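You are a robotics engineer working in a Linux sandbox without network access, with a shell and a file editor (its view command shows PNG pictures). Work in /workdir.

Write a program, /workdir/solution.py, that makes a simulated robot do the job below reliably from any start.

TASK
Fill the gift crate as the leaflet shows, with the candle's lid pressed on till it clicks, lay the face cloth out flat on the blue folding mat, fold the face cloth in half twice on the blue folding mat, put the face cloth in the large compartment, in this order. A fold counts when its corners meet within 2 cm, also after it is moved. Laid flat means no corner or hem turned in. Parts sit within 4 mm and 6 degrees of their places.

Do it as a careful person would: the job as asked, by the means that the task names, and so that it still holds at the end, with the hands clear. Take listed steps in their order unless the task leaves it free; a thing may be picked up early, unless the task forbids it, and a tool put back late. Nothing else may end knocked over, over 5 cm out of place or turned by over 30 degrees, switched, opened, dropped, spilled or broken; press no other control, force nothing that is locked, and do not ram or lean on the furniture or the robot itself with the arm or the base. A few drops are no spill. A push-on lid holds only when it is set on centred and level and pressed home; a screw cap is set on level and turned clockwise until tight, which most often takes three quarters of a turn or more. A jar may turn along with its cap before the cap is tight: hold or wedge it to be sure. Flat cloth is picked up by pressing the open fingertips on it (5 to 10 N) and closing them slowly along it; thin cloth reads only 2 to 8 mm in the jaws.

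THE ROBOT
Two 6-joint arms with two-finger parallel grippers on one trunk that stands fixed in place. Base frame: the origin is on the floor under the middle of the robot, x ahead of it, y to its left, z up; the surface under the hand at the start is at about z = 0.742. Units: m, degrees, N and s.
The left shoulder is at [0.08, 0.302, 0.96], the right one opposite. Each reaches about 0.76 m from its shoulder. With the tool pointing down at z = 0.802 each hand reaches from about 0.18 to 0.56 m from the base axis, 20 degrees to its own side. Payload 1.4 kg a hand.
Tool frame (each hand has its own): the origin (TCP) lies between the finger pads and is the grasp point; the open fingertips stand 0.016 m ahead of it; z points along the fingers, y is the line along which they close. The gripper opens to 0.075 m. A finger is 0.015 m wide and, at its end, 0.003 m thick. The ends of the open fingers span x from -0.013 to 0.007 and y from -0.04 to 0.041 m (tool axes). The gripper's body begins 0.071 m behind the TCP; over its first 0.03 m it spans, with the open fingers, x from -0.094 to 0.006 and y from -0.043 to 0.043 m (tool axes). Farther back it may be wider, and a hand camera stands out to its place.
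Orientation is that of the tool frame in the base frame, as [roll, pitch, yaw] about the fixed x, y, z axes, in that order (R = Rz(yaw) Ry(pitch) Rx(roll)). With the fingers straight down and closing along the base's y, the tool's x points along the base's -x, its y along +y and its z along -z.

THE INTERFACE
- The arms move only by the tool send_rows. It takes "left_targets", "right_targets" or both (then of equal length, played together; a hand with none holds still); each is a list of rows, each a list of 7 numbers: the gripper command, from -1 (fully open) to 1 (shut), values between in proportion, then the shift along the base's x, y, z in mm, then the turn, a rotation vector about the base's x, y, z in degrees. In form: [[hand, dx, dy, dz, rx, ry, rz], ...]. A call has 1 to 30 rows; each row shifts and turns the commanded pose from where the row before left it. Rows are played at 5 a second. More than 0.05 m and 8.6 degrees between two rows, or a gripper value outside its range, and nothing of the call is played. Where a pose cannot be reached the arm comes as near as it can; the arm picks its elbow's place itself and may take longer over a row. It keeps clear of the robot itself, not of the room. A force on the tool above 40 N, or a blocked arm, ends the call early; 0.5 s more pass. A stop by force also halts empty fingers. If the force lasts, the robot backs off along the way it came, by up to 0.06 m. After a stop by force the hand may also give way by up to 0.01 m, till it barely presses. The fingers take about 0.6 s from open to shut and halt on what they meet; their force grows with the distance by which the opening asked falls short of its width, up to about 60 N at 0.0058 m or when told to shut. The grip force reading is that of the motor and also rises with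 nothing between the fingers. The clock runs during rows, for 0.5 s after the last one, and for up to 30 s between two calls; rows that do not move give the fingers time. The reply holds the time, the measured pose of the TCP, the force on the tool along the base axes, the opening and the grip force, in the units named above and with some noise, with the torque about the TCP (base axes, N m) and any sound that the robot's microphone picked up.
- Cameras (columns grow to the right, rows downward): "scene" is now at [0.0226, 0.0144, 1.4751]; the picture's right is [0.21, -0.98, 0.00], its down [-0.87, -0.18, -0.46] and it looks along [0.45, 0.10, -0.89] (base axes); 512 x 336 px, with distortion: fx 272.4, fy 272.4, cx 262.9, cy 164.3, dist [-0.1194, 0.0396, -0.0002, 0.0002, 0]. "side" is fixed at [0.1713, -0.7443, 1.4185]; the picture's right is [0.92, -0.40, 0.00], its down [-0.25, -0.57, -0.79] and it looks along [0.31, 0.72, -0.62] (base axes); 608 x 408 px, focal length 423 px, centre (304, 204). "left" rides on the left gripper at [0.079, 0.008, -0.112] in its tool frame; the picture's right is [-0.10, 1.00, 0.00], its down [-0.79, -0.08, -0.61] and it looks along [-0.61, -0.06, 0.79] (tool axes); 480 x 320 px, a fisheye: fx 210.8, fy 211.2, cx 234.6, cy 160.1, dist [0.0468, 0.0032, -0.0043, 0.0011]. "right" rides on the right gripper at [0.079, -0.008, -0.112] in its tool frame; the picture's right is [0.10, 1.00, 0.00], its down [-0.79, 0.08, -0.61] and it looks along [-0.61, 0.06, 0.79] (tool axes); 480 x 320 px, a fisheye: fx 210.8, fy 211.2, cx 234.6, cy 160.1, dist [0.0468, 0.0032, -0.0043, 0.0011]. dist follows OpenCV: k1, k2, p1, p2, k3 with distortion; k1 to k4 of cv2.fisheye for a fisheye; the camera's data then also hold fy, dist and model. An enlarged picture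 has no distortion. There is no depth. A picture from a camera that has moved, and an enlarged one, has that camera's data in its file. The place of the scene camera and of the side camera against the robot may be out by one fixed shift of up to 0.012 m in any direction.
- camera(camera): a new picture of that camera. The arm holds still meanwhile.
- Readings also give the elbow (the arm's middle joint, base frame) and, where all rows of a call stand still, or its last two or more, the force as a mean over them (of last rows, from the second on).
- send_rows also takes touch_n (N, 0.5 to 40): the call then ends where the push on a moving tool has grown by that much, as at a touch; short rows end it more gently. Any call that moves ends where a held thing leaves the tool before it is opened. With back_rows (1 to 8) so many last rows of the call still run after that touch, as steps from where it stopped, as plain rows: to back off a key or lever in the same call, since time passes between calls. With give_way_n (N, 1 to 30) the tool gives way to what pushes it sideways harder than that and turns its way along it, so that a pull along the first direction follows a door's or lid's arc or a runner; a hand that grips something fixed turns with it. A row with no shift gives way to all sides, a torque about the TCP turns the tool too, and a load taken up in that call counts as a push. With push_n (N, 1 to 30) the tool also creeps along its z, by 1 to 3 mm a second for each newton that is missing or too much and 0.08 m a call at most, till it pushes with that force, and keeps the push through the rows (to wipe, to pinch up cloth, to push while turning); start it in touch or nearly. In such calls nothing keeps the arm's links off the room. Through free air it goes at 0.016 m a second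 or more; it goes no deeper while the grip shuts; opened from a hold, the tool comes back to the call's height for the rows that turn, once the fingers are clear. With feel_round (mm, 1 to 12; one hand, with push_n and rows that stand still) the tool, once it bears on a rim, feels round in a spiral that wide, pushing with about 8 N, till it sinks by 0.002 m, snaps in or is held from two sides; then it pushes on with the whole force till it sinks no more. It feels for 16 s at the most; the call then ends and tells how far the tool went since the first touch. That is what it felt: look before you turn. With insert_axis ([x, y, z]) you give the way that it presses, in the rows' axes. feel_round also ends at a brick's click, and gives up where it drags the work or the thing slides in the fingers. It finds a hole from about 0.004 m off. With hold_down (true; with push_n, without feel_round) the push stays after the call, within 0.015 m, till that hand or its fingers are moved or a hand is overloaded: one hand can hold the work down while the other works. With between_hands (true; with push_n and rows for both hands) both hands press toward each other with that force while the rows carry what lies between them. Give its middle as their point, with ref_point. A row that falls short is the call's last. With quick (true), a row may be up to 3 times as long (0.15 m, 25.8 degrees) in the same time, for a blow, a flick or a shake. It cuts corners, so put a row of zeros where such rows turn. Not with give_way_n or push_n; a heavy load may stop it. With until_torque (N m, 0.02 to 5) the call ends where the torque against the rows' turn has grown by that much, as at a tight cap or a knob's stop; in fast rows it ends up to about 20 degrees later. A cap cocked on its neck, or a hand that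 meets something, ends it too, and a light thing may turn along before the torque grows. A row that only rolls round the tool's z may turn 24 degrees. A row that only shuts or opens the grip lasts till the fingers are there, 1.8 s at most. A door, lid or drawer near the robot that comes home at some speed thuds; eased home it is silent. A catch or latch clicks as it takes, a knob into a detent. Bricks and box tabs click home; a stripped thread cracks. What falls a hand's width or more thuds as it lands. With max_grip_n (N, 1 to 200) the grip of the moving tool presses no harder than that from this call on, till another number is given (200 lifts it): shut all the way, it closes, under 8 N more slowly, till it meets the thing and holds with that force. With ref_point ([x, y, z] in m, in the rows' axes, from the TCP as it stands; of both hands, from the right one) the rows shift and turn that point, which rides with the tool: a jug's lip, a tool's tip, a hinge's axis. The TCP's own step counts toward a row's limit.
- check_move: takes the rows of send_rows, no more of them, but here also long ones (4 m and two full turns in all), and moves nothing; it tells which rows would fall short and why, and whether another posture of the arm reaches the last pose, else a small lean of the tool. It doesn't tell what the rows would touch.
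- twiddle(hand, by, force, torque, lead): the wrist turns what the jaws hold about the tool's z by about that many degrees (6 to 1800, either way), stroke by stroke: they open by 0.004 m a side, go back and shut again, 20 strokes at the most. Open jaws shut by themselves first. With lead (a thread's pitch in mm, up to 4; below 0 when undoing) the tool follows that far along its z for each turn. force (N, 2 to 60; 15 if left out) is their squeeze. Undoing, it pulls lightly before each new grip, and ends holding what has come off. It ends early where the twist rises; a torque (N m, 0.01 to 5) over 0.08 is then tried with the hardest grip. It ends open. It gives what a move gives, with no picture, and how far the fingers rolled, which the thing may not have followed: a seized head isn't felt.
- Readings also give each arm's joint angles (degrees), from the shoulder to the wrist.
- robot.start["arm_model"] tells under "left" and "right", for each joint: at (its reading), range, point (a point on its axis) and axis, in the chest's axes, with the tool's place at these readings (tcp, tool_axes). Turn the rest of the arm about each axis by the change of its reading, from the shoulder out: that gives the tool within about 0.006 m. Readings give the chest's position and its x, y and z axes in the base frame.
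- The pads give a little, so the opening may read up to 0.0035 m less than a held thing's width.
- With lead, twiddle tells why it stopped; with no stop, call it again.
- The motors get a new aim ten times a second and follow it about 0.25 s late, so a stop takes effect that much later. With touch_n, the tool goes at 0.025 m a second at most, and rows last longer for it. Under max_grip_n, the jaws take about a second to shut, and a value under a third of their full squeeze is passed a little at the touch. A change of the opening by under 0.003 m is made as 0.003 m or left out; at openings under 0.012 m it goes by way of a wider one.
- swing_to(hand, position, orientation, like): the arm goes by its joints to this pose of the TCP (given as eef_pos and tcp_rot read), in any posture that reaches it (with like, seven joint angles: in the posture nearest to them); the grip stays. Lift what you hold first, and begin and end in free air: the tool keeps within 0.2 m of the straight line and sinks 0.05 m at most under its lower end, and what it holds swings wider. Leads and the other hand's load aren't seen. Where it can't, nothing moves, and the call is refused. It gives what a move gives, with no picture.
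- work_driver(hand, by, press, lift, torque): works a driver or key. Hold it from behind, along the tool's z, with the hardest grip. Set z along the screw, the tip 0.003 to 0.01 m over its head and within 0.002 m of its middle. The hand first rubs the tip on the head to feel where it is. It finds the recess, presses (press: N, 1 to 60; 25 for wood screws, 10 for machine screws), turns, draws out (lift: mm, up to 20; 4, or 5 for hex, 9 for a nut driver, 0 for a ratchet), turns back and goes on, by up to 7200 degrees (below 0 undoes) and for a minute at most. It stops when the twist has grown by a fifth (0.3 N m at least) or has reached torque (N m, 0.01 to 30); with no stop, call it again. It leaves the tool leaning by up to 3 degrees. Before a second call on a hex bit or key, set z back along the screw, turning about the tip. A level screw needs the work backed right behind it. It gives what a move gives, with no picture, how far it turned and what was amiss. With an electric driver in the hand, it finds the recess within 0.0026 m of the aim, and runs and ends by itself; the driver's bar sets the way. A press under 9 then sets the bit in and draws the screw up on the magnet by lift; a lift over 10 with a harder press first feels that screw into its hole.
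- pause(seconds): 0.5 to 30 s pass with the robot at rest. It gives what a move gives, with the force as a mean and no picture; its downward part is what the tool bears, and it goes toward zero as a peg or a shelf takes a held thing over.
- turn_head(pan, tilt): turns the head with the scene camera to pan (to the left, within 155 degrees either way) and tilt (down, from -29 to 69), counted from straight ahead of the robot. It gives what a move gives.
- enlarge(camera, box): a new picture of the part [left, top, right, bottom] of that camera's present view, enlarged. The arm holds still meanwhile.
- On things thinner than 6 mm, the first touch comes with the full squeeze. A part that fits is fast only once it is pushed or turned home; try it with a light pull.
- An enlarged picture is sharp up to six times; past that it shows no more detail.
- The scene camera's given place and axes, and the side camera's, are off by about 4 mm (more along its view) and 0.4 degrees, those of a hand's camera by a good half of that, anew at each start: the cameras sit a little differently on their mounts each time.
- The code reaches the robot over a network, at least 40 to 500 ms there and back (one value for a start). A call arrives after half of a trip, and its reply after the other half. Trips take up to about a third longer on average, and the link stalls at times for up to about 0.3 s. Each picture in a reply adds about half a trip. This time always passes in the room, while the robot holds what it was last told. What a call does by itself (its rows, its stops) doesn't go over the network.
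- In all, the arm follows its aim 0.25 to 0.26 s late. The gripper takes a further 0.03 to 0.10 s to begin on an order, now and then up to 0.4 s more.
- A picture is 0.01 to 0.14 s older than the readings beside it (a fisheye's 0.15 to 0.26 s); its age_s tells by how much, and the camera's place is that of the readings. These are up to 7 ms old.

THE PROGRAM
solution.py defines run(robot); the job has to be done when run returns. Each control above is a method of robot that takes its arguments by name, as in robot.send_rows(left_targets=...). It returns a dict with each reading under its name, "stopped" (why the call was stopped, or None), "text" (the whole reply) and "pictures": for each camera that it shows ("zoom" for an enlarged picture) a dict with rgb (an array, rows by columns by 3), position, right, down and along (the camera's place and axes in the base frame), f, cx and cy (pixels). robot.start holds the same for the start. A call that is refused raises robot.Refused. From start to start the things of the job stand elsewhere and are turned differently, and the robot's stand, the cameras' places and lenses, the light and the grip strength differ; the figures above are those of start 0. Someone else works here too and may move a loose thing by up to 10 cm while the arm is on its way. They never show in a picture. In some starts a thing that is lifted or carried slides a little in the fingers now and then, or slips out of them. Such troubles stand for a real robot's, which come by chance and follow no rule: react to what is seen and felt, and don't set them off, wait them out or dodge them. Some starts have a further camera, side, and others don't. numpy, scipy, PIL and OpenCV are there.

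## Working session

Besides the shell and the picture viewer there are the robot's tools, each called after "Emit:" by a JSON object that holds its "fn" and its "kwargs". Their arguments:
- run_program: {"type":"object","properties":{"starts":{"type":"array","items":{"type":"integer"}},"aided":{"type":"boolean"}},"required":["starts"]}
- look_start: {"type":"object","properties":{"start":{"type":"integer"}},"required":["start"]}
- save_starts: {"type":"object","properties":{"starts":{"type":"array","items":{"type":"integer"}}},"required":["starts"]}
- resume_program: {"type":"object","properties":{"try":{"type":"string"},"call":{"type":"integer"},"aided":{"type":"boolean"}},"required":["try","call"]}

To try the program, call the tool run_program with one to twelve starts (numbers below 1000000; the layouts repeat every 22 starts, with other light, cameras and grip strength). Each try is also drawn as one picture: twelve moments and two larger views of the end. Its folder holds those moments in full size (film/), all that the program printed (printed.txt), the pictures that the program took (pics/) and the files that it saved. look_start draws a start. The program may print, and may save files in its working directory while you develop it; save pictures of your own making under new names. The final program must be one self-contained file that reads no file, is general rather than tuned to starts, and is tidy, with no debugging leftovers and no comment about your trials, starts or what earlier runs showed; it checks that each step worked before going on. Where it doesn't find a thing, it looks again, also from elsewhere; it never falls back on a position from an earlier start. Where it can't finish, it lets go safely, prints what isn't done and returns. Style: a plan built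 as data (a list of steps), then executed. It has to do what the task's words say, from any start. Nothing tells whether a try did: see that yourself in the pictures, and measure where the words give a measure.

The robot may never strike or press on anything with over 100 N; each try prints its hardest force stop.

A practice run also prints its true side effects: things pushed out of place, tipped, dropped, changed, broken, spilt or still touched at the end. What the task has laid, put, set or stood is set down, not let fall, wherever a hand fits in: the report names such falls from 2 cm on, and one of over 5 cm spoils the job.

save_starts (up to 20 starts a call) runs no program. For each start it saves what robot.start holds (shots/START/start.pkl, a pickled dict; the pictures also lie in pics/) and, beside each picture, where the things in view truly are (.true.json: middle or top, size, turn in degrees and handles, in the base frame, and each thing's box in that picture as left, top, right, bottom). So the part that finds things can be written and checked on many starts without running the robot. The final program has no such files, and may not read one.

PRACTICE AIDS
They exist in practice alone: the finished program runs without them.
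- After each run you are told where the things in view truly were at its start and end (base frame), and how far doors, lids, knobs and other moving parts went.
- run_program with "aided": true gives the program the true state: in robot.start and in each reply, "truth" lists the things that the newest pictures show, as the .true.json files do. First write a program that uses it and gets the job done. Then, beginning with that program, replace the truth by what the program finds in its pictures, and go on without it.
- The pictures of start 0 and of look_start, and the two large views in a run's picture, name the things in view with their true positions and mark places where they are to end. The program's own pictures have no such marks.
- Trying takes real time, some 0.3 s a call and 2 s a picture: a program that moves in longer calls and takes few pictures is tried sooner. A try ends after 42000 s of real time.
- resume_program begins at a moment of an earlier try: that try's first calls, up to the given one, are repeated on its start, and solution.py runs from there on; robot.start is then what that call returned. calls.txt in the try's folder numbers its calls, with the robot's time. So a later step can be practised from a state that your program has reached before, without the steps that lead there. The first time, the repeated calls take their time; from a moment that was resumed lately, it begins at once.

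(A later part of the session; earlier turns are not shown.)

View /workdir/view/a.png

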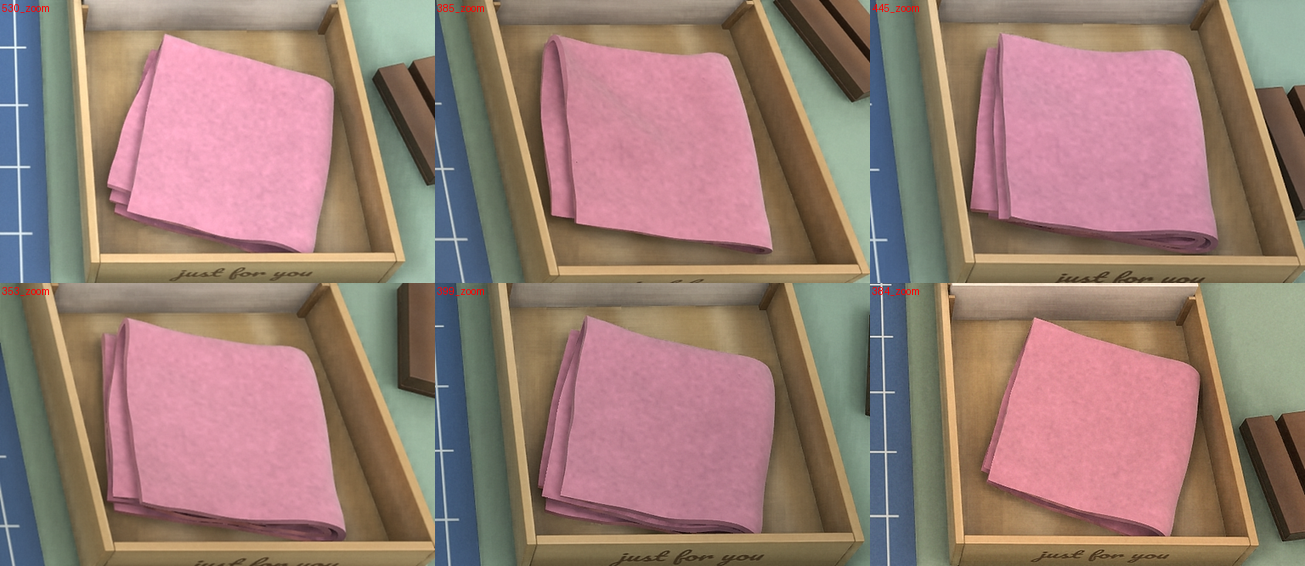

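```bash
cd /workdir && wc -l src/*.py && cat dev/x.py && cat dev/stub.py && ls runs | tail -5
```

```text
   211 src/a_geom.py
   242 src/b_view.py
   308 src/c_parts.py
   248 src/d_rig.py
   309 src/e_plan.py
   166 src/f_bench.py
   350 src/g_crate.py
   114 src/h_outline.py
   499 src/i_cloth.py
    50 src/j_main.py
  2497 total
from clothlog import *
def whole(rec,seconds=900,troubles=9,keep=None,extra=None):
    b=begin(rec,seconds,troubles); say=log_cloth(rec,b,False); B=S.Bench; w=rec.wrap
    if extra: extra(rec,b,say)
    for n in('spread','fold','stow'): w(S.Folder,n,pre=lambda f,*a,n=n:(rec.log(n.upper(),*a),save_state(rec,b)))
    for n in('by_two_corners','by_top_corners','by_one_corner','by_diagonal','by_tip'): w(S.Folder,n,pre=lambda f,*a,n=n:rec.log(' ',n,*[getattr(k,'__name__',k) for k in a],'len %.0f'%(1000*f.outline.longest_way()[1])))
    w(S.Outline,'fold_error',post=lambda r,*a:rec.log('  fold_error %.1f'%(1000*r)))
    w(S.Packer,'pack',pre=lambda k,n:save_state(rec,b))
    def once(r): S.Bench=B; return b
    if keep:
        mp=S.make_plan; S.make_plan=lambda *a:[mp(*a)[i] for i in keep]
    S.Bench=once; S.run(rec)
CLOTH=(0,1,11,12,13,14)
V=[dict(bite=56,z=21,lean=0,keep=0,w=46),dict(bite=44,z=21,lean=0,keep=0,w=46),dict(bite=56,z=12,lean=0,keep=1,w=60),dict(bite=44,z=12,lean=0,keep=1,w=52),dict(bite=34,z=12,lean=0,keep=1,w=46),dict(bite=44,z=19,lean=30,keep=1,w=46)]
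def relay(f,v,home):
    corner=f.outline.quad()['near','left']; nip=corner_nip(corner,0,v['bite']/1000,layers=4); out=direction(f.bench.mat.yaw+135); end=home-v['bite']/1000*out; e=(56-v['bite'])/1000
    nip.least=.006
    lay=[at_height(end+o*out,MAT_Z+z) for o,z in((-.086-e,.194+e),(-.086-e,.149+e),(-.061,.094),(-.026,.051),(-.004,.034),(0,v['z']/1000))]
    st=nip.stroke([nip.anchor+.05*UP,nip.anchor+.2*UP+.08*nip.inward,nip.anchor+.235*UP+.12*nip.inward]+lay,137,v['lean'],12)
    last=st[-1]; W=v['w']/1000
    if v['keep']: after=[replace(last,point=last.point+(W/2-.004)*out+o,width=W) for o in(0,.02*UP)]
    else: after=[replace(last,point=last.point+o,width=W) for o in(0,.015*UP)]
    def pl(h):
        c,P=plan_stroke(f.arms[h],st+after,f.bench.things()); return Stroke(c,f.arms[h],nip,None,P[:len(st)],P[len(st):],0*UP)
    S.RELEASE_WIDTH=W
    try: f.perform([cheapest(pl(h) for h in HANDS[::-1])])
    finally: S.RELEASE_WIDTH=.046
def extra(rec,b,say):
    def stow(f):
        home=f.outline.quad()['near','left'].point+.005*EX
        for k in range(9):
            i=(START+k*(1 if START%4<2 else 5))%len(V); rec.log('VARIANT',i,k)
            relay(f,V[i],home); f.look(4); f.outline.fold_error(4)
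            if not f.lies_in(4): break
        raise Quit
    S.Folder.stow=stow
@trial
def run(rec):
    whole(rec,480,9,CLOTH,extra)
import sys; sys.path.insert(0,'/workdir/dev')
from x import run
033_start411
033_start412
033_start413
033_start414
033_start417
```

```bash
cd /workdir && cat src/i_cloth.py
```

```text
# ---------------------------------------------------------------- handling the cloth

HOVER = 0.07
PINCH_FORCE = 8
RELEASE_WIDTH = 0.046
TURNS = (0, -15, 15, -30, 30, -45, 45)
FOLD_ERRORS = {2: 0.02, 4: 0.02}

# the arc of a fold of so many layers: share of the way, and height
ARCS = {1: ((0.05, 0.03), (0.22, 0.07), (0.5, 0.087), (0.72, 0.064), (0.86, 0.042), (0.95, 0.026), (1, 0.014)),
        2: ((0.05, 0.03), (0.21, 0.08), (0.47, 0.105), (0.68, 0.095), (0.85, 0.075), (0.936, 0.056), (0.976, 0.038), (1, 0.021))}


@dataclass
class Nip:
    """A pinch: where the outer finger meets the cloth's edge, the way into the cloth, and how much of it is gathered.

    The inner finger stays on its spot, the anchor, while the outer one pushes the edge up into a ridge against it.
    """
    edge: np.ndarray
    inward: np.ndarray
    bite: float
    layers: int = 1

    def __post_init__(self):
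        self.thickness = self.layers * CLOTH_THICKNESS
        self.width = self.bite + 0.008
        self.anchor = at_height(self.edge + self.bite * self.inward, MAT_Z)
        self.facing = bearing(-self.inward)
        self.lean = -np.degrees(np.arcsin(self.thickness / self.width))
        self.station = Station(self.anchor - self.width / 2 * self.inward, self.facing, self.lean, (9, 0), self.width)
        self.closing = self.inward * (self.width / 2 - min(self.thickness, 0.011))
        self.least, self.most = {1: 0.001, 2: 0.0032, 4: 0.0069}[self.layers], FULL_OPENING
        self.exact = self.layers < 4

    def stroke(self, points, facing, lean, give=45, haste=1.0):
        """Stations from this pinch through the points, turning on the way to the facing and the lean."""
        way = np.cumsum(norm(np.diff([self.anchor] + points, axis=0)))
        return [self.station] + [Station(point, self.facing + min(1, 2 * share) * wrap(facing - self.facing),
                                         self.lean + min(1, haste * share) * (lean - self.lean), (30 / self.layers, give))
                                 for point, share in zip(points, way / way[-1])]


class Ridge(Nip):
    """A pinch with both fingers on the cloth, which meet at the anchor and raise a ridge in its upper layers."""

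    def __post_init__(self):
        super().__post_init__()
        self.width, self.lean, self.closing, self.exact = 0.032 + self.thickness, 0.0, 0 * UP, False
        self.anchor = at_height(self.anchor, self.edge[2] - CLOTH_THICKNESS / 2)
        self.station = Station(self.anchor, self.facing, 0.0, (9, 0), self.width)
        self.most = self.thickness + 0.0018


def corner_nip(corner, turn, bite=0.036, kind=Nip, layers=1):
    """A pinch on the corner that closes along its diagonal, or turned from that by up to 45 degrees."""
    hem = about(UP, 135 * np.sign(turn)) @ corner.outward
    return kind(corner.point + bite * abs(turn) / 81 * hem, about(UP, turn) @ -corner.outward, bite * (1 - abs(turn) / 270), layers)


def side_nip(outline, hand, distance, bite, layers, kind=Nip):
    """A pinch on the left or right edge of the folded cloth, at that distance from its far end."""
    quad = outline.quad()
    far = quad["far", hand].point
    along = unit(far - quad["near", hand].point)
    return kind(outline.nearest(far - distance * along), SIDE[hand] * np.cross(along, UP), bite, layers)


def folding(nip, onto, lean, lead, drag=0 * UP):
    """Stations that carry the pinched edge over in an arc and lay it on the one opposite, with a lead for what springs back.

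    The whole cloth may first be dragged some way.
    """
    arc = ((0, 0.012),) * bool(drag.any()) + ARCS[nip.layers]
    points = [nip.anchor + drag + share * (onto.anchor + lead - nip.anchor) + height * UP for share, height in arc]
    return nip.stroke(points, bearing(onto.inward), lean, 30, 1.4)


@dataclass
class Stroke:
    """What one hand does with the cloth: its pinch, the same pinch where the edge is to lie, and its poses on the way there.

    After that it opens and draws off. The cloth comes along by the drag before it is folded.
    """
    cost: float
    arm: Arm
    nip: Nip
    onto: Nip
    poses: list
    after: list
    drag: np.ndarray

    def shift(self, offset):
        self.poses, self.after = ([pose.shifted(offset) for pose in poses] for poses in (self.poses, self.after))


def feasible(strokes):
    return max((stroke.cost for stroke in strokes), default=np.inf) < np.inf


def cheapest(strokes):
    """The cheapest of the strokes, or the first that is easy."""
    best = None
    for stroke in strokes:
        best = stroke if best is None or stroke.cost < best.cost else best
        if best.cost < 1.2:
            break
    return best


def hand_gap(strokes):
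    """How near the two hands come to each other, as the robot reckons it."""
    left, right = (stack([s.arm.chain.forward(s.arm.joints_for(pose)[0]) for pose in s.poses])(HAND_BALLS[s.arm.hand][0]) for s in strokes)
    return (norm(left[:, :, None] - right[:, None]) - HAND_BALLS["left"][1][:, None] - HAND_BALLS["right"][1]).min()


def both_hands(stroke):
    """Of the strokes that each hand can make with its pinch turned this way or that, the cheapest two that leave room."""
    stroke = cache(stroke)
    best = [cheapest(stroke(hand, turn) for turn in TURNS[:5]) for hand in HANDS]
    if not feasible(best) or hand_gap(best) > 0.037:
        return best
    pairs = filter(feasible, product(*([stroke(hand, turn) for turn in TURNS] for hand in HANDS)))
    return next((pair for pair in sorted(pairs, key=lambda pair: pair[0].cost + pair[1].cost) if hand_gap(pair) > 0.045), [])


class Folder:
    """Spreads, folds and stows the face cloth."""

    def __init__(self, bench):
        self.bench, self.rig, self.arms = bench, bench.rig, bench.arms
        self.crate = bench.parts["crate"]
        self.outline = None

    def spread(self):
        self.look(1)
        for bite in (0.036, 0.05, 0.064):
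            if self.lies_in(2):
                self.rework(self.by_top_corners(bite))
        for _ in range(4):
            if self.lay_out():
                return
            self.shake_out()
        raise Failed("the face cloth does not come out flat")

    def lay_out(self):
        """Lays the cloth out by the ends of a hem for as long as that opens it; returns whether it has come out flat."""
        for _ in range(6):
            if self.lies_in(1) and feasible(self.first_fold()):
                return True
            strokes = [] if self.is_stowed() or self.lies_in(4) else self.by_two_corners()
            if not feasible(strokes) or self.rework(strokes) and len(strokes) == 2 and self.outline.openness < 0.6:
                break
        return self.lies_in(1)

    def shake_out(self):
        """Opens a cloth that shows no hem.

        Trailed by a corner, it ends in the opposite one. Laid down by these two, it makes a triangle with the others at its tip.
        """
        for kind in (Ridge, Nip, Nip):
            if self.outline.longest_way()[1] < 1.2 * CLOTH_SIDE:
                self.rework(self.by_one_corner(kind))
        if self.outline.longest_way()[1] > 1.1 * CLOTH_SIDE and self.rework(self.by_diagonal()):
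            self.rework(self.by_two_corners() or self.by_tip())

    def rework(self, strokes):
        """Carries the strokes out if there is a way, and looks again; returns whether they went through."""
        done = feasible(strokes) and self.perform(strokes)
        self.look(1)
        return done

    def fold(self, layers):
        """Folds the cloth, which lies in so many layers, in half."""
        for _ in range(4):
            self.perform(self.first_fold() if layers == 1 else self.second_fold(), onto_itself=True)
            self.look(2 * layers)
            if self.is_folded(2 * layers):
                return
            if self.lies_in(4):
                self.perform(self.by_top_half())
                self.look(2)
            if not self.is_folded(layers):
                break
        raise Failed("the corners of the face cloth do not meet")

    def stow(self):
        for _ in range(4):
            self.perform(self.stowing())
            self.look(4)
            if self.is_stowed() and self.outline.fold_error(4) < 0.023:
                return
            if not self.lies_in(4):
                break
        raise Failed("the face cloth does not lie folded in the large compartment")

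    def look(self, layers):
        """Takes the cloth's outline from the head, with the hands out of the way."""
        self.bench.fixtures["heap"].pose = None
        self.bench.find(self.crate)
        z = MAT_Z + layers * CLOTH_THICKNESS / 2
        for pan in (0, 35, -35):
            try:
                view = self.rig.turn_head(pan, HEAD_TILT) if pan else self.rig.look("scene")
                places = view.on_plane(np.dstack(np.indices(view.size[::-1])[::-1]), z)
                rough = Outline(view, z, view.mask("cloth") & (norm(places - self.bench.mat.p) < 0.75))
                self.outline = Outline(self.rig.look("scene", rough.points, 0.03), z)
                return
            except Failed:
                continue
            finally:
                if pan:
                    self.rig.turn_head(0, HEAD_TILT)
        raise Failed("the face cloth is not to be seen")

    def lies_in(self, layers):
        """Whether the cloth lies on the mat in so many flat layers."""
        outline, corners = self.outline, self.outline.quad().values()
        beyond = (np.abs(self.bench.mat.local(outline.points)[:, :2]) - MAT_HALF).max()
        if layers == 1:
            return (outline.measures(1, 1, 0.022) and beyond < 0.003 and max(corner.flaw for corner in corners) < 2.5
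                    and outline.top().openness > outline.openness - 0.06)
        return beyond < 0.05 and (outline.measures(0.5, 1, 0.024) if layers == 2 else outline.measures(0.52, 0.52, 0.03))

    def is_folded(self, layers):
        return self.lies_in(layers) and (layers == 1 or self.outline.fold_error(layers) < FOLD_ERRORS[layers])

    def is_stowed(self):
        beyond = np.abs(self.crate.pose.local(self.outline.points)[:, :2] - COMPARTMENT[:2]).max()
        return beyond < 0.115 and 0.17 < self.outline.openness < 0.33

    def by_two_corners(self):
        """The strokes that lay the cloth out by two corners, or first bring one of these within reach."""
        for corners, over in self.hems()[:3]:
            strokes = both_hands(partial(self.laying, corners, over, ()))
            if not strokes:
                continue
            worst = max(strokes, key=lambda stroke: stroke.cost)
            side, base, corner = SIDE[worst.arm.hand], worst.arm.chain.base, corners[worst.arm.hand]
            x = np.clip(corner.point[0], 0.3, 0.42)
            spot = np.array([x, base[1] - side * np.sqrt(0.48 ** 2 - (x - base[0]) ** 2), MAT_Z])
            astray = (corner.point - spot)[1] * side < 0.02 and norm(corner.point - spot) > 0.02
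            if worst.cost > 2.2 and astray and self.outline.openness < 0.75:
                stroke = self.trailing(corner, [(corner.point + spot) / 2 + 0.02 * UP, spot + 0.007 * UP])
                if stroke.cost < np.inf:
                    return [stroke]
            if worst.cost < np.inf:
                return strokes
        return []

    def by_top_corners(self, bite):
        """The strokes that undo the first fold. Their pinches keep off the lower layer's edge, which would come along."""
        quad = self.outline.top().quad()
        overhang = max(2 * norm(quad["near", hand].point - quad["far", hand].point) + 0.01 - CLOTH_SIDE for hand in HANDS)
        corners = {hand: quad["near", hand] for hand in HANDS}
        return both_hands(partial(self.laying, corners, True, HANDS, bite=bite + np.clip(0.7 * overhang, 0, 0.016)))

    def by_top_half(self):
        """The stroke that undoes the second fold."""
        nip = side_nip(self.outline.top(), "left", 0.07, 0.028, 2, Ridge)
        points = [at_height(nip.anchor + share * 0.185 * nip.inward, MAT_Z + height) for share, height in ARCS[2]]
        stations, onto = nip.stroke(points, nip.facing, 30), Nip(points[-1], -nip.inward, 0.0)
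        return [min((self.plan(hand, nip, stations, onto) for hand in HANDS), key=lambda stroke: stroke.cost)]

    def by_one_corner(self, kind):
        """The stroke that hangs the cloth from one corner and trails it from the left toward the crate, as far as it can."""
        outline, mat = self.outline.top() if kind is Ridge else self.outline, self.bench.mat
        corners = sorted(outline.corners, key=lambda corner: min(corner.flaw, 4) - 20 * corner.point @ direction(115))
        last = -0.09 - mat.p[1] / 2
        ways = (list(mat([(-0.05, last + length, 0.37), (-0.05, last + 0.45 * length, 0.13), (-0.05, last, 0.007)]))
                for length in (0.42, 0.25, 0.1))
        strokes = (self.trailing(corner, [at_height(corner.point, MAT_Z + 0.15)] + way, kind) for way in ways for corner in corners[:2])
        return next(([stroke] for stroke in strokes if stroke.cost < np.inf), [])

    def by_diagonal(self):
        """The strokes that lift the cloth by its two ends and lay it down toward the robot."""
        way, length = self.outline.longest_way()

        def stroke(hand, turn):
            side = SIDE[hand]
            nip, y = corner_nip(self.outline.outermost(side * way), turn), 0.05 + side * (length / 2 - 0.036)
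            lay = list(self.bench.mat([(0.07, y, 0.24), (0.05, y, 0.17), (-0.06, y, 0.035), (-0.09, y, 0.011)]))
            return self.plan(hand, nip, nip.stroke([nip.anchor + 0.04 * UP] + lay, 90 * side + turn, 0), cost=abs(turn) / 30)

        return both_hands(stroke)

    def by_tip(self):
        """The strokes that lay the triangle out by the upper corner at its tip and by its right end."""
        corners = {"left": self.outline.top().outermost(EX), "right": self.outline.outermost(-EY)}
        return both_hands(partial(self.laying, corners, False, ["left"]))

    def hems(self):
        """Pairs of sharp corners that may be the ends of one hem, best first.

        Each comes as a corner for each hand, and whether the cloth turns over when it is laid out by them.
        """
        corners, hems = self.outline.corners, []
        for i, first in enumerate(corners):
            between = np.inf
            for second in corners[i + 1:] + corners[:i]:
                flaw, gap = max(first.flaw, second.flaw), second.point - first.point
                if (flaw < min(2.5, between - 0.3) and 0.13 < norm(gap) < 1.07 * CLOTH_SIDE and abs(gap[1]) > 0.08
                        and np.cross(gap, self.outline.middle - first.point)[2] > 0):
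                    over = gap[1] < 0
                    # what a fold or a lay has left undone has its free corners at the near end
                    rank = first.flaw + second.flaw - 3 * abs(gap[1]) + over * (0.4 if self.outline.openness > 0.9 else -0.4)
                    hems.append((rank, dict(zip(HANDS, (first, second) if over else (second, first))), over))
                between = min(between, second.flaw)
        return [hem[1:] for hem in sorted(hems, key=lambda hem: hem[0])]

    def plan(self, hand, nip, stations, onto=None, cost=0.0, drag=0 * UP):
        last, outward = stations[-1], -onto.inward if onto else 0 * UP
        after = [replace(last, point=last.point + off, width=RELEASE_WIDTH) for off in (0, 0.02 * outward + 0.015 * UP)]
        effort, poses = plan_stroke(self.arms[hand], stations + after, self.bench.things())
        return Stroke(cost + effort, self.arms[hand], nip, onto, poses[:len(stations)], poses[len(stations):], drag)

    def laying(self, corners, over, on_top, hand, turn, bite=0.036):
        """The stroke that hangs the cloth from a hand's corner over the mat's near edge and draws it to the far one.

        The hands listed in `on_top` take their corner off other layers.
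        """
        mat, side = self.bench.mat, SIDE[hand]
        far = CLOTH_SIDE / 2 + 0.002 - 0.012 * over - 0.16 * max(0, mat.p[0] - self.arms["right"].errors[9] - 0.44)
        place = Corner(mat((far, side * (CLOTH_SIDE / 2 + 0.006) - 0.004, 0)), mat.R @ unit((1, side, 0)), 0)
        nip, end = corner_nip(corners[hand], turn, bite, Ridge if hand in on_top else Nip), corner_nip(place, -turn if over else turn, bite)
        x, y, _ = mat.local(end.anchor)
        lay = list(mat([(-0.13, y, 0.3), (-0.17, y, 0.29), (-0.165, y, 0.25), (-0.11, y, 0.19),
                        (0, y, 0.1), (x - 0.03, y, 0.035), (x, y, CLOTH_THICKNESS + 0.007)]))
        lift = [nip.anchor + 0.04 * UP, at_height(0.6 * nip.anchor + 0.4 * lay[0], MAT_Z + 0.2)]
        return self.plan(hand, nip, nip.stroke(lift + lay, end.facing + 180 * over, 30 * over), end, abs(turn) / 15)

    def trailing(self, corner, points, kind=Nip):
        """The stroke of either hand that lifts the corner and trails it through the points."""
        way = unit(at_height(points[-1] - points[-2], 0))

        def stroke(hand, turn):
            nip = corner_nip(corner, turn, kind=kind)
            facing = nip.facing + np.clip(wrap(bearing(way) + turn - nip.facing), -45, 45)
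            return self.plan(hand, nip, nip.stroke([nip.anchor + 0.02 * UP] + points, facing, 0), cost=abs(turn) / 45)

        return cheapest(stroke(hand, turn) for turn in TURNS for hand in HANDS)

    def first_fold(self):
        """The strokes that lay the far corners on the near ones, after drawing these far enough from the trunk for a hand.

        They aim a little to the left, since the second fold pushes its inner layer out. They stop short if the pinches
        are askew, since the hem then curls under and unrolls when it is let go.
        """
        quad = self.outline.quad()
        lacking = np.clip(TRUNK_X + self.arms["right"].errors[9] + 0.145 - quad["near", "left"].point[0], 0, 0.11)

        def stroke(drag, short, hand, turn):
            nip, onto = corner_nip(quad["far", hand], turn, 0.019), corner_nip(quad["near", hand], -turn, 0.019)
            lead = (short - 0.009 - 0.0035 * SIDE[hand], 0.0063 + 0.0008 * SIDE[hand], 0)
            return self.plan(hand, nip, folding(nip, onto, 30, lead, drag), onto, abs(turn) / 10, drag)

        for drag in (lacking * EX, lacking / 2 * EX, 0 * EX):
            strokes = both_hands(partial(stroke, drag, 0.0))
            if feasible(strokes) or not drag.any():
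                break
        askew = sum(abs(wrap(s.nip.facing - bearing(quad["far", s.arm.hand].outward))) for s in strokes)
        return both_hands(partial(stroke, drag, 0.0005 * min(askew, 30))) if askew > 1 else strokes

    def second_fold(self):
        """The stroke that lays the right end on the left one. It is the high part of its arc that decides where the crease forms."""
        onto, nip = (side_nip(self.outline, hand, 0.084, 0.025, 2) for hand in HANDS)

        def stroke(hand, tilt):
            arc = folding(nip, onto, 40, (0.0015 + 0.004 * SIDE[hand], 0.005, 0))
            stations = [replace(station, tilt=(tilt, 12)) for station in arc]
            return self.plan(hand, nip, stations, onto, ((tilt - 17) / 35) ** 2 + 0.5 * (hand == "right"))

        return [min((stroke(hand, tilt) for hand in HANDS for tilt in (17, 25, 32, 40)), key=lambda stroke: stroke.cost)]

    def stowing(self):
        """The stroke that holds the four corners together, hangs the cloth into the large compartment and draws it flat."""
        crate, corner = self.crate.pose, self.outline.quad()["near", "left"]
        slope = ((-0.053, 0.2), (-0.053, 0.155), (-0.028, 0.1), (0.007, 0.057), (0.029, 0.04), (0.033, 0.027))
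        lay = list(crate([COMPARTMENT + (0.003 - out, 0.003 + out, z) for out, z in slope]))

        def stroke(hand, turn):
            nip = corner_nip(corner, turn, 0.056, layers=4)
            lift = [nip.anchor + 0.05 * UP, nip.anchor + 0.2 * UP + 0.08 * nip.inward, at_height((nip.anchor + lay[0]) / 2, MAT_Z + 0.235)]
            return self.plan(hand, nip, nip.stroke(lift + lay, crate.yaw + 137 + turn, 0, 25), cost=abs(turn) / 5)

        return [cheapest(stroke(hand, turn) for turn in TURNS[:6] for hand in HANDS[::-1])]

    def perform(self, strokes, onto_itself=False):
        """Carries the strokes out as far as they go and leaves the hands clear; returns whether they went through."""
        if not feasible(strokes):
            raise Failed("there is no way to take the face cloth as it lies")
        try:
            self.pinch(strokes)
            self.carry(strokes, onto_itself)
            if onto_itself:
                self.line_up(strokes)
            self.let_go(strokes)
            return True
        except Failed as failure:
            print(f"face cloth: {failure}")
            return False
        finally:
            self.free_hands()

    def pinch(self, strokes):
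        """Finds the edge anew from each hand, presses the open fingertips on it and closes them slowly."""
        rig = self.rig
        self.bench.travel({s.arm.hand: s.poses[0].raised(HOVER) for s in strokes},
                          {s.arm.hand: s.nip.width for s in strokes}, ease=4)
        tools = {}
        for s in strokes:
            rig.come_to_rest(s.arm)
            stretch = self.outline.stretch(s.nip.edge, s.nip.inward, 0.045)
            shift = self.outline.shift_in(rig.look(s.arm.hand), stretch, 0.012 if s.nip.exact else 0.02)
            if shift is None:
                raise Failed("it is no longer where it was")
            tools[s.arm.hand] = s.poses[0].shifted(shift * s.nip.exact)
        self.bear_down(tools)
        shut = {s.arm.hand: s.arm.aim.shifted(s.nip.closing) for s in strokes}
        felt = [np.clip(s.arm.pose(TIP)[2] - s.poses[0](TIP)[2], -0.004, 0.004) for s in strokes]
        if rig.move(shut, rows=6, widths=dict.fromkeys(shut, 0.0), rest=1):
            rig.grip(dict.fromkeys(shut, 0.0))
        if not all(s.nip.least < s.arm.opening < s.nip.most for s in strokes):
            rig.move({hand: tool.raised(0.005) for hand, tool in tools.items()}, rows=3,
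                     widths={s.arm.hand: s.nip.width for s in strokes})
            raise Failed("the jaws did not get the layers that they should")
        for s, height in zip(strokes, felt):
            s.shift(height * UP)
            s.poses[0] = s.arm.pose.raised(0.005)

    def bear_down(self, tools):
        """Lowers the open fingertips to these poses, and on till they press.

        An arm is stiffer the nearer its hand is. Each step ends downward, so that the joints' friction stays the same.
        """
        arms = {hand: self.arms[hand] for hand in tools}
        idle = {hand: arm.force[2] for hand, arm in arms.items()}
        give = {hand: norm((tools[hand].p - arm.chain.base)[:2]) ** 2 / 300 for hand, arm in arms.items()}
        ways = {hand: [tool.raised(0.015), tool.raised(0.003 + 0.018 * abs(tool.R[2, 1]) - PINCH_FORCE * give[hand])]
                for hand, tool in tools.items()}
        if self.rig.move(ways, 0.1, 2, rest=2, max_grip_n=200):
            raise Failed("a hand was stopped on its way to it")
        for _ in range(4):
            missing = {hand: PINCH_FORCE + idle[hand] - arm.force[2] for hand, arm in arms.items()}
            rises = {hand: np.clip(-lack * give[hand], -0.006, 0.004) for hand, lack in missing.items() if not -4.5 < lack < 2.5}
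            if not rises:
                break
            self.rig.move({hand: [arms[hand].aim.raised(rise + extra * (rise > 0)) for extra in (0.004, 0)]
                           for hand, rise in rises.items()}, rest=2)

    def carry(self, strokes, onto_itself):
        """Takes the hands through their poses.

        If the cloth slips from one of them, the other still lays it down; a fold that is not nearly done it takes back.
        """
        stopped = self.rig.move({s.arm.hand: s.poses[1:len(s.poses) - 2 * s.nip.layers * onto_itself] for s in strokes}, 0.15, ease=3)
        if not stopped:
            return
        self.rig.call("pause", seconds=0.5)
        if any(s.arm.opening > 0.001 for s in strokes):
            reached = np.argmin([norm(pose.p - strokes[0].arm.pose.p) for pose in strokes[0].poses[:-1]])
            back = onto_itself and reached < len(strokes[0].poses) - 4
            self.rig.move({s.arm.hand: s.poses[reached::-1] if back else s.poses[reached + 1:] for s in strokes}, 0.15, ease=2)
        raise Failed(stopped)

    def line_up(self, strokes):
        """Lays the corners where the hands now see the lower ones, which the pinch and the carrying have shifted."""
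        self.rig.call("pause", seconds=0.5)
        for s in strokes:
            stretch = self.outline.stretch(s.onto.edge, s.onto.inward, 0.028)
            shift = self.outline.shift_in(self.rig.look(s.arm.hand), stretch, 0.024, s.drag)
            if shift is not None:
                s.shift(shift)
        self.rig.move({s.arm.hand: s.poses[-2 * s.nip.layers:] for s in strokes}, 0.08, ease=3)

    def let_go(self, strokes):
        opened, off = ({s.arm.hand: s.after[i] for s in strokes} for i in (0, 1))
        self.rig.move(opened, rows=3, rest=3, widths=dict.fromkeys(opened, RELEASE_WIDTH))
        self.rig.move({hand: [pose, pose.raised(0.035)] for hand, pose in off.items()}, 0.08)

    def free_hands(self):
        """Lowers what cloth is still held, opens the jaws and lifts the hands clear."""
        rig = self.rig
        holding = {hand: arm.aim.at_height(MAT_Z + 0.07) for hand, arm in self.arms.items()
                   if arm.width == 0 and arm.opening > 0.001 and arm.pose.p[2] > MAT_Z + 0.09}
        if holding:
            rig.move(holding, 0.12)
        shut = {hand: RELEASE_WIDTH for hand, arm in self.arms.items() if arm.width == 0}
        if shut:
            rig.grip(shut)
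        low = {hand: arm.aim.at_height(MAT_Z + 0.11) for hand, arm in self.arms.items() if arm.aim.p[2] < MAT_Z + 0.1}
        if len(low) == 2:
            low["left"] = low["left"].shifted(0.05 * EY)
        if low:
            rig.move(low, 0.15)
        for arm in self.arms.values():
            rig.take_bearings(arm)
```

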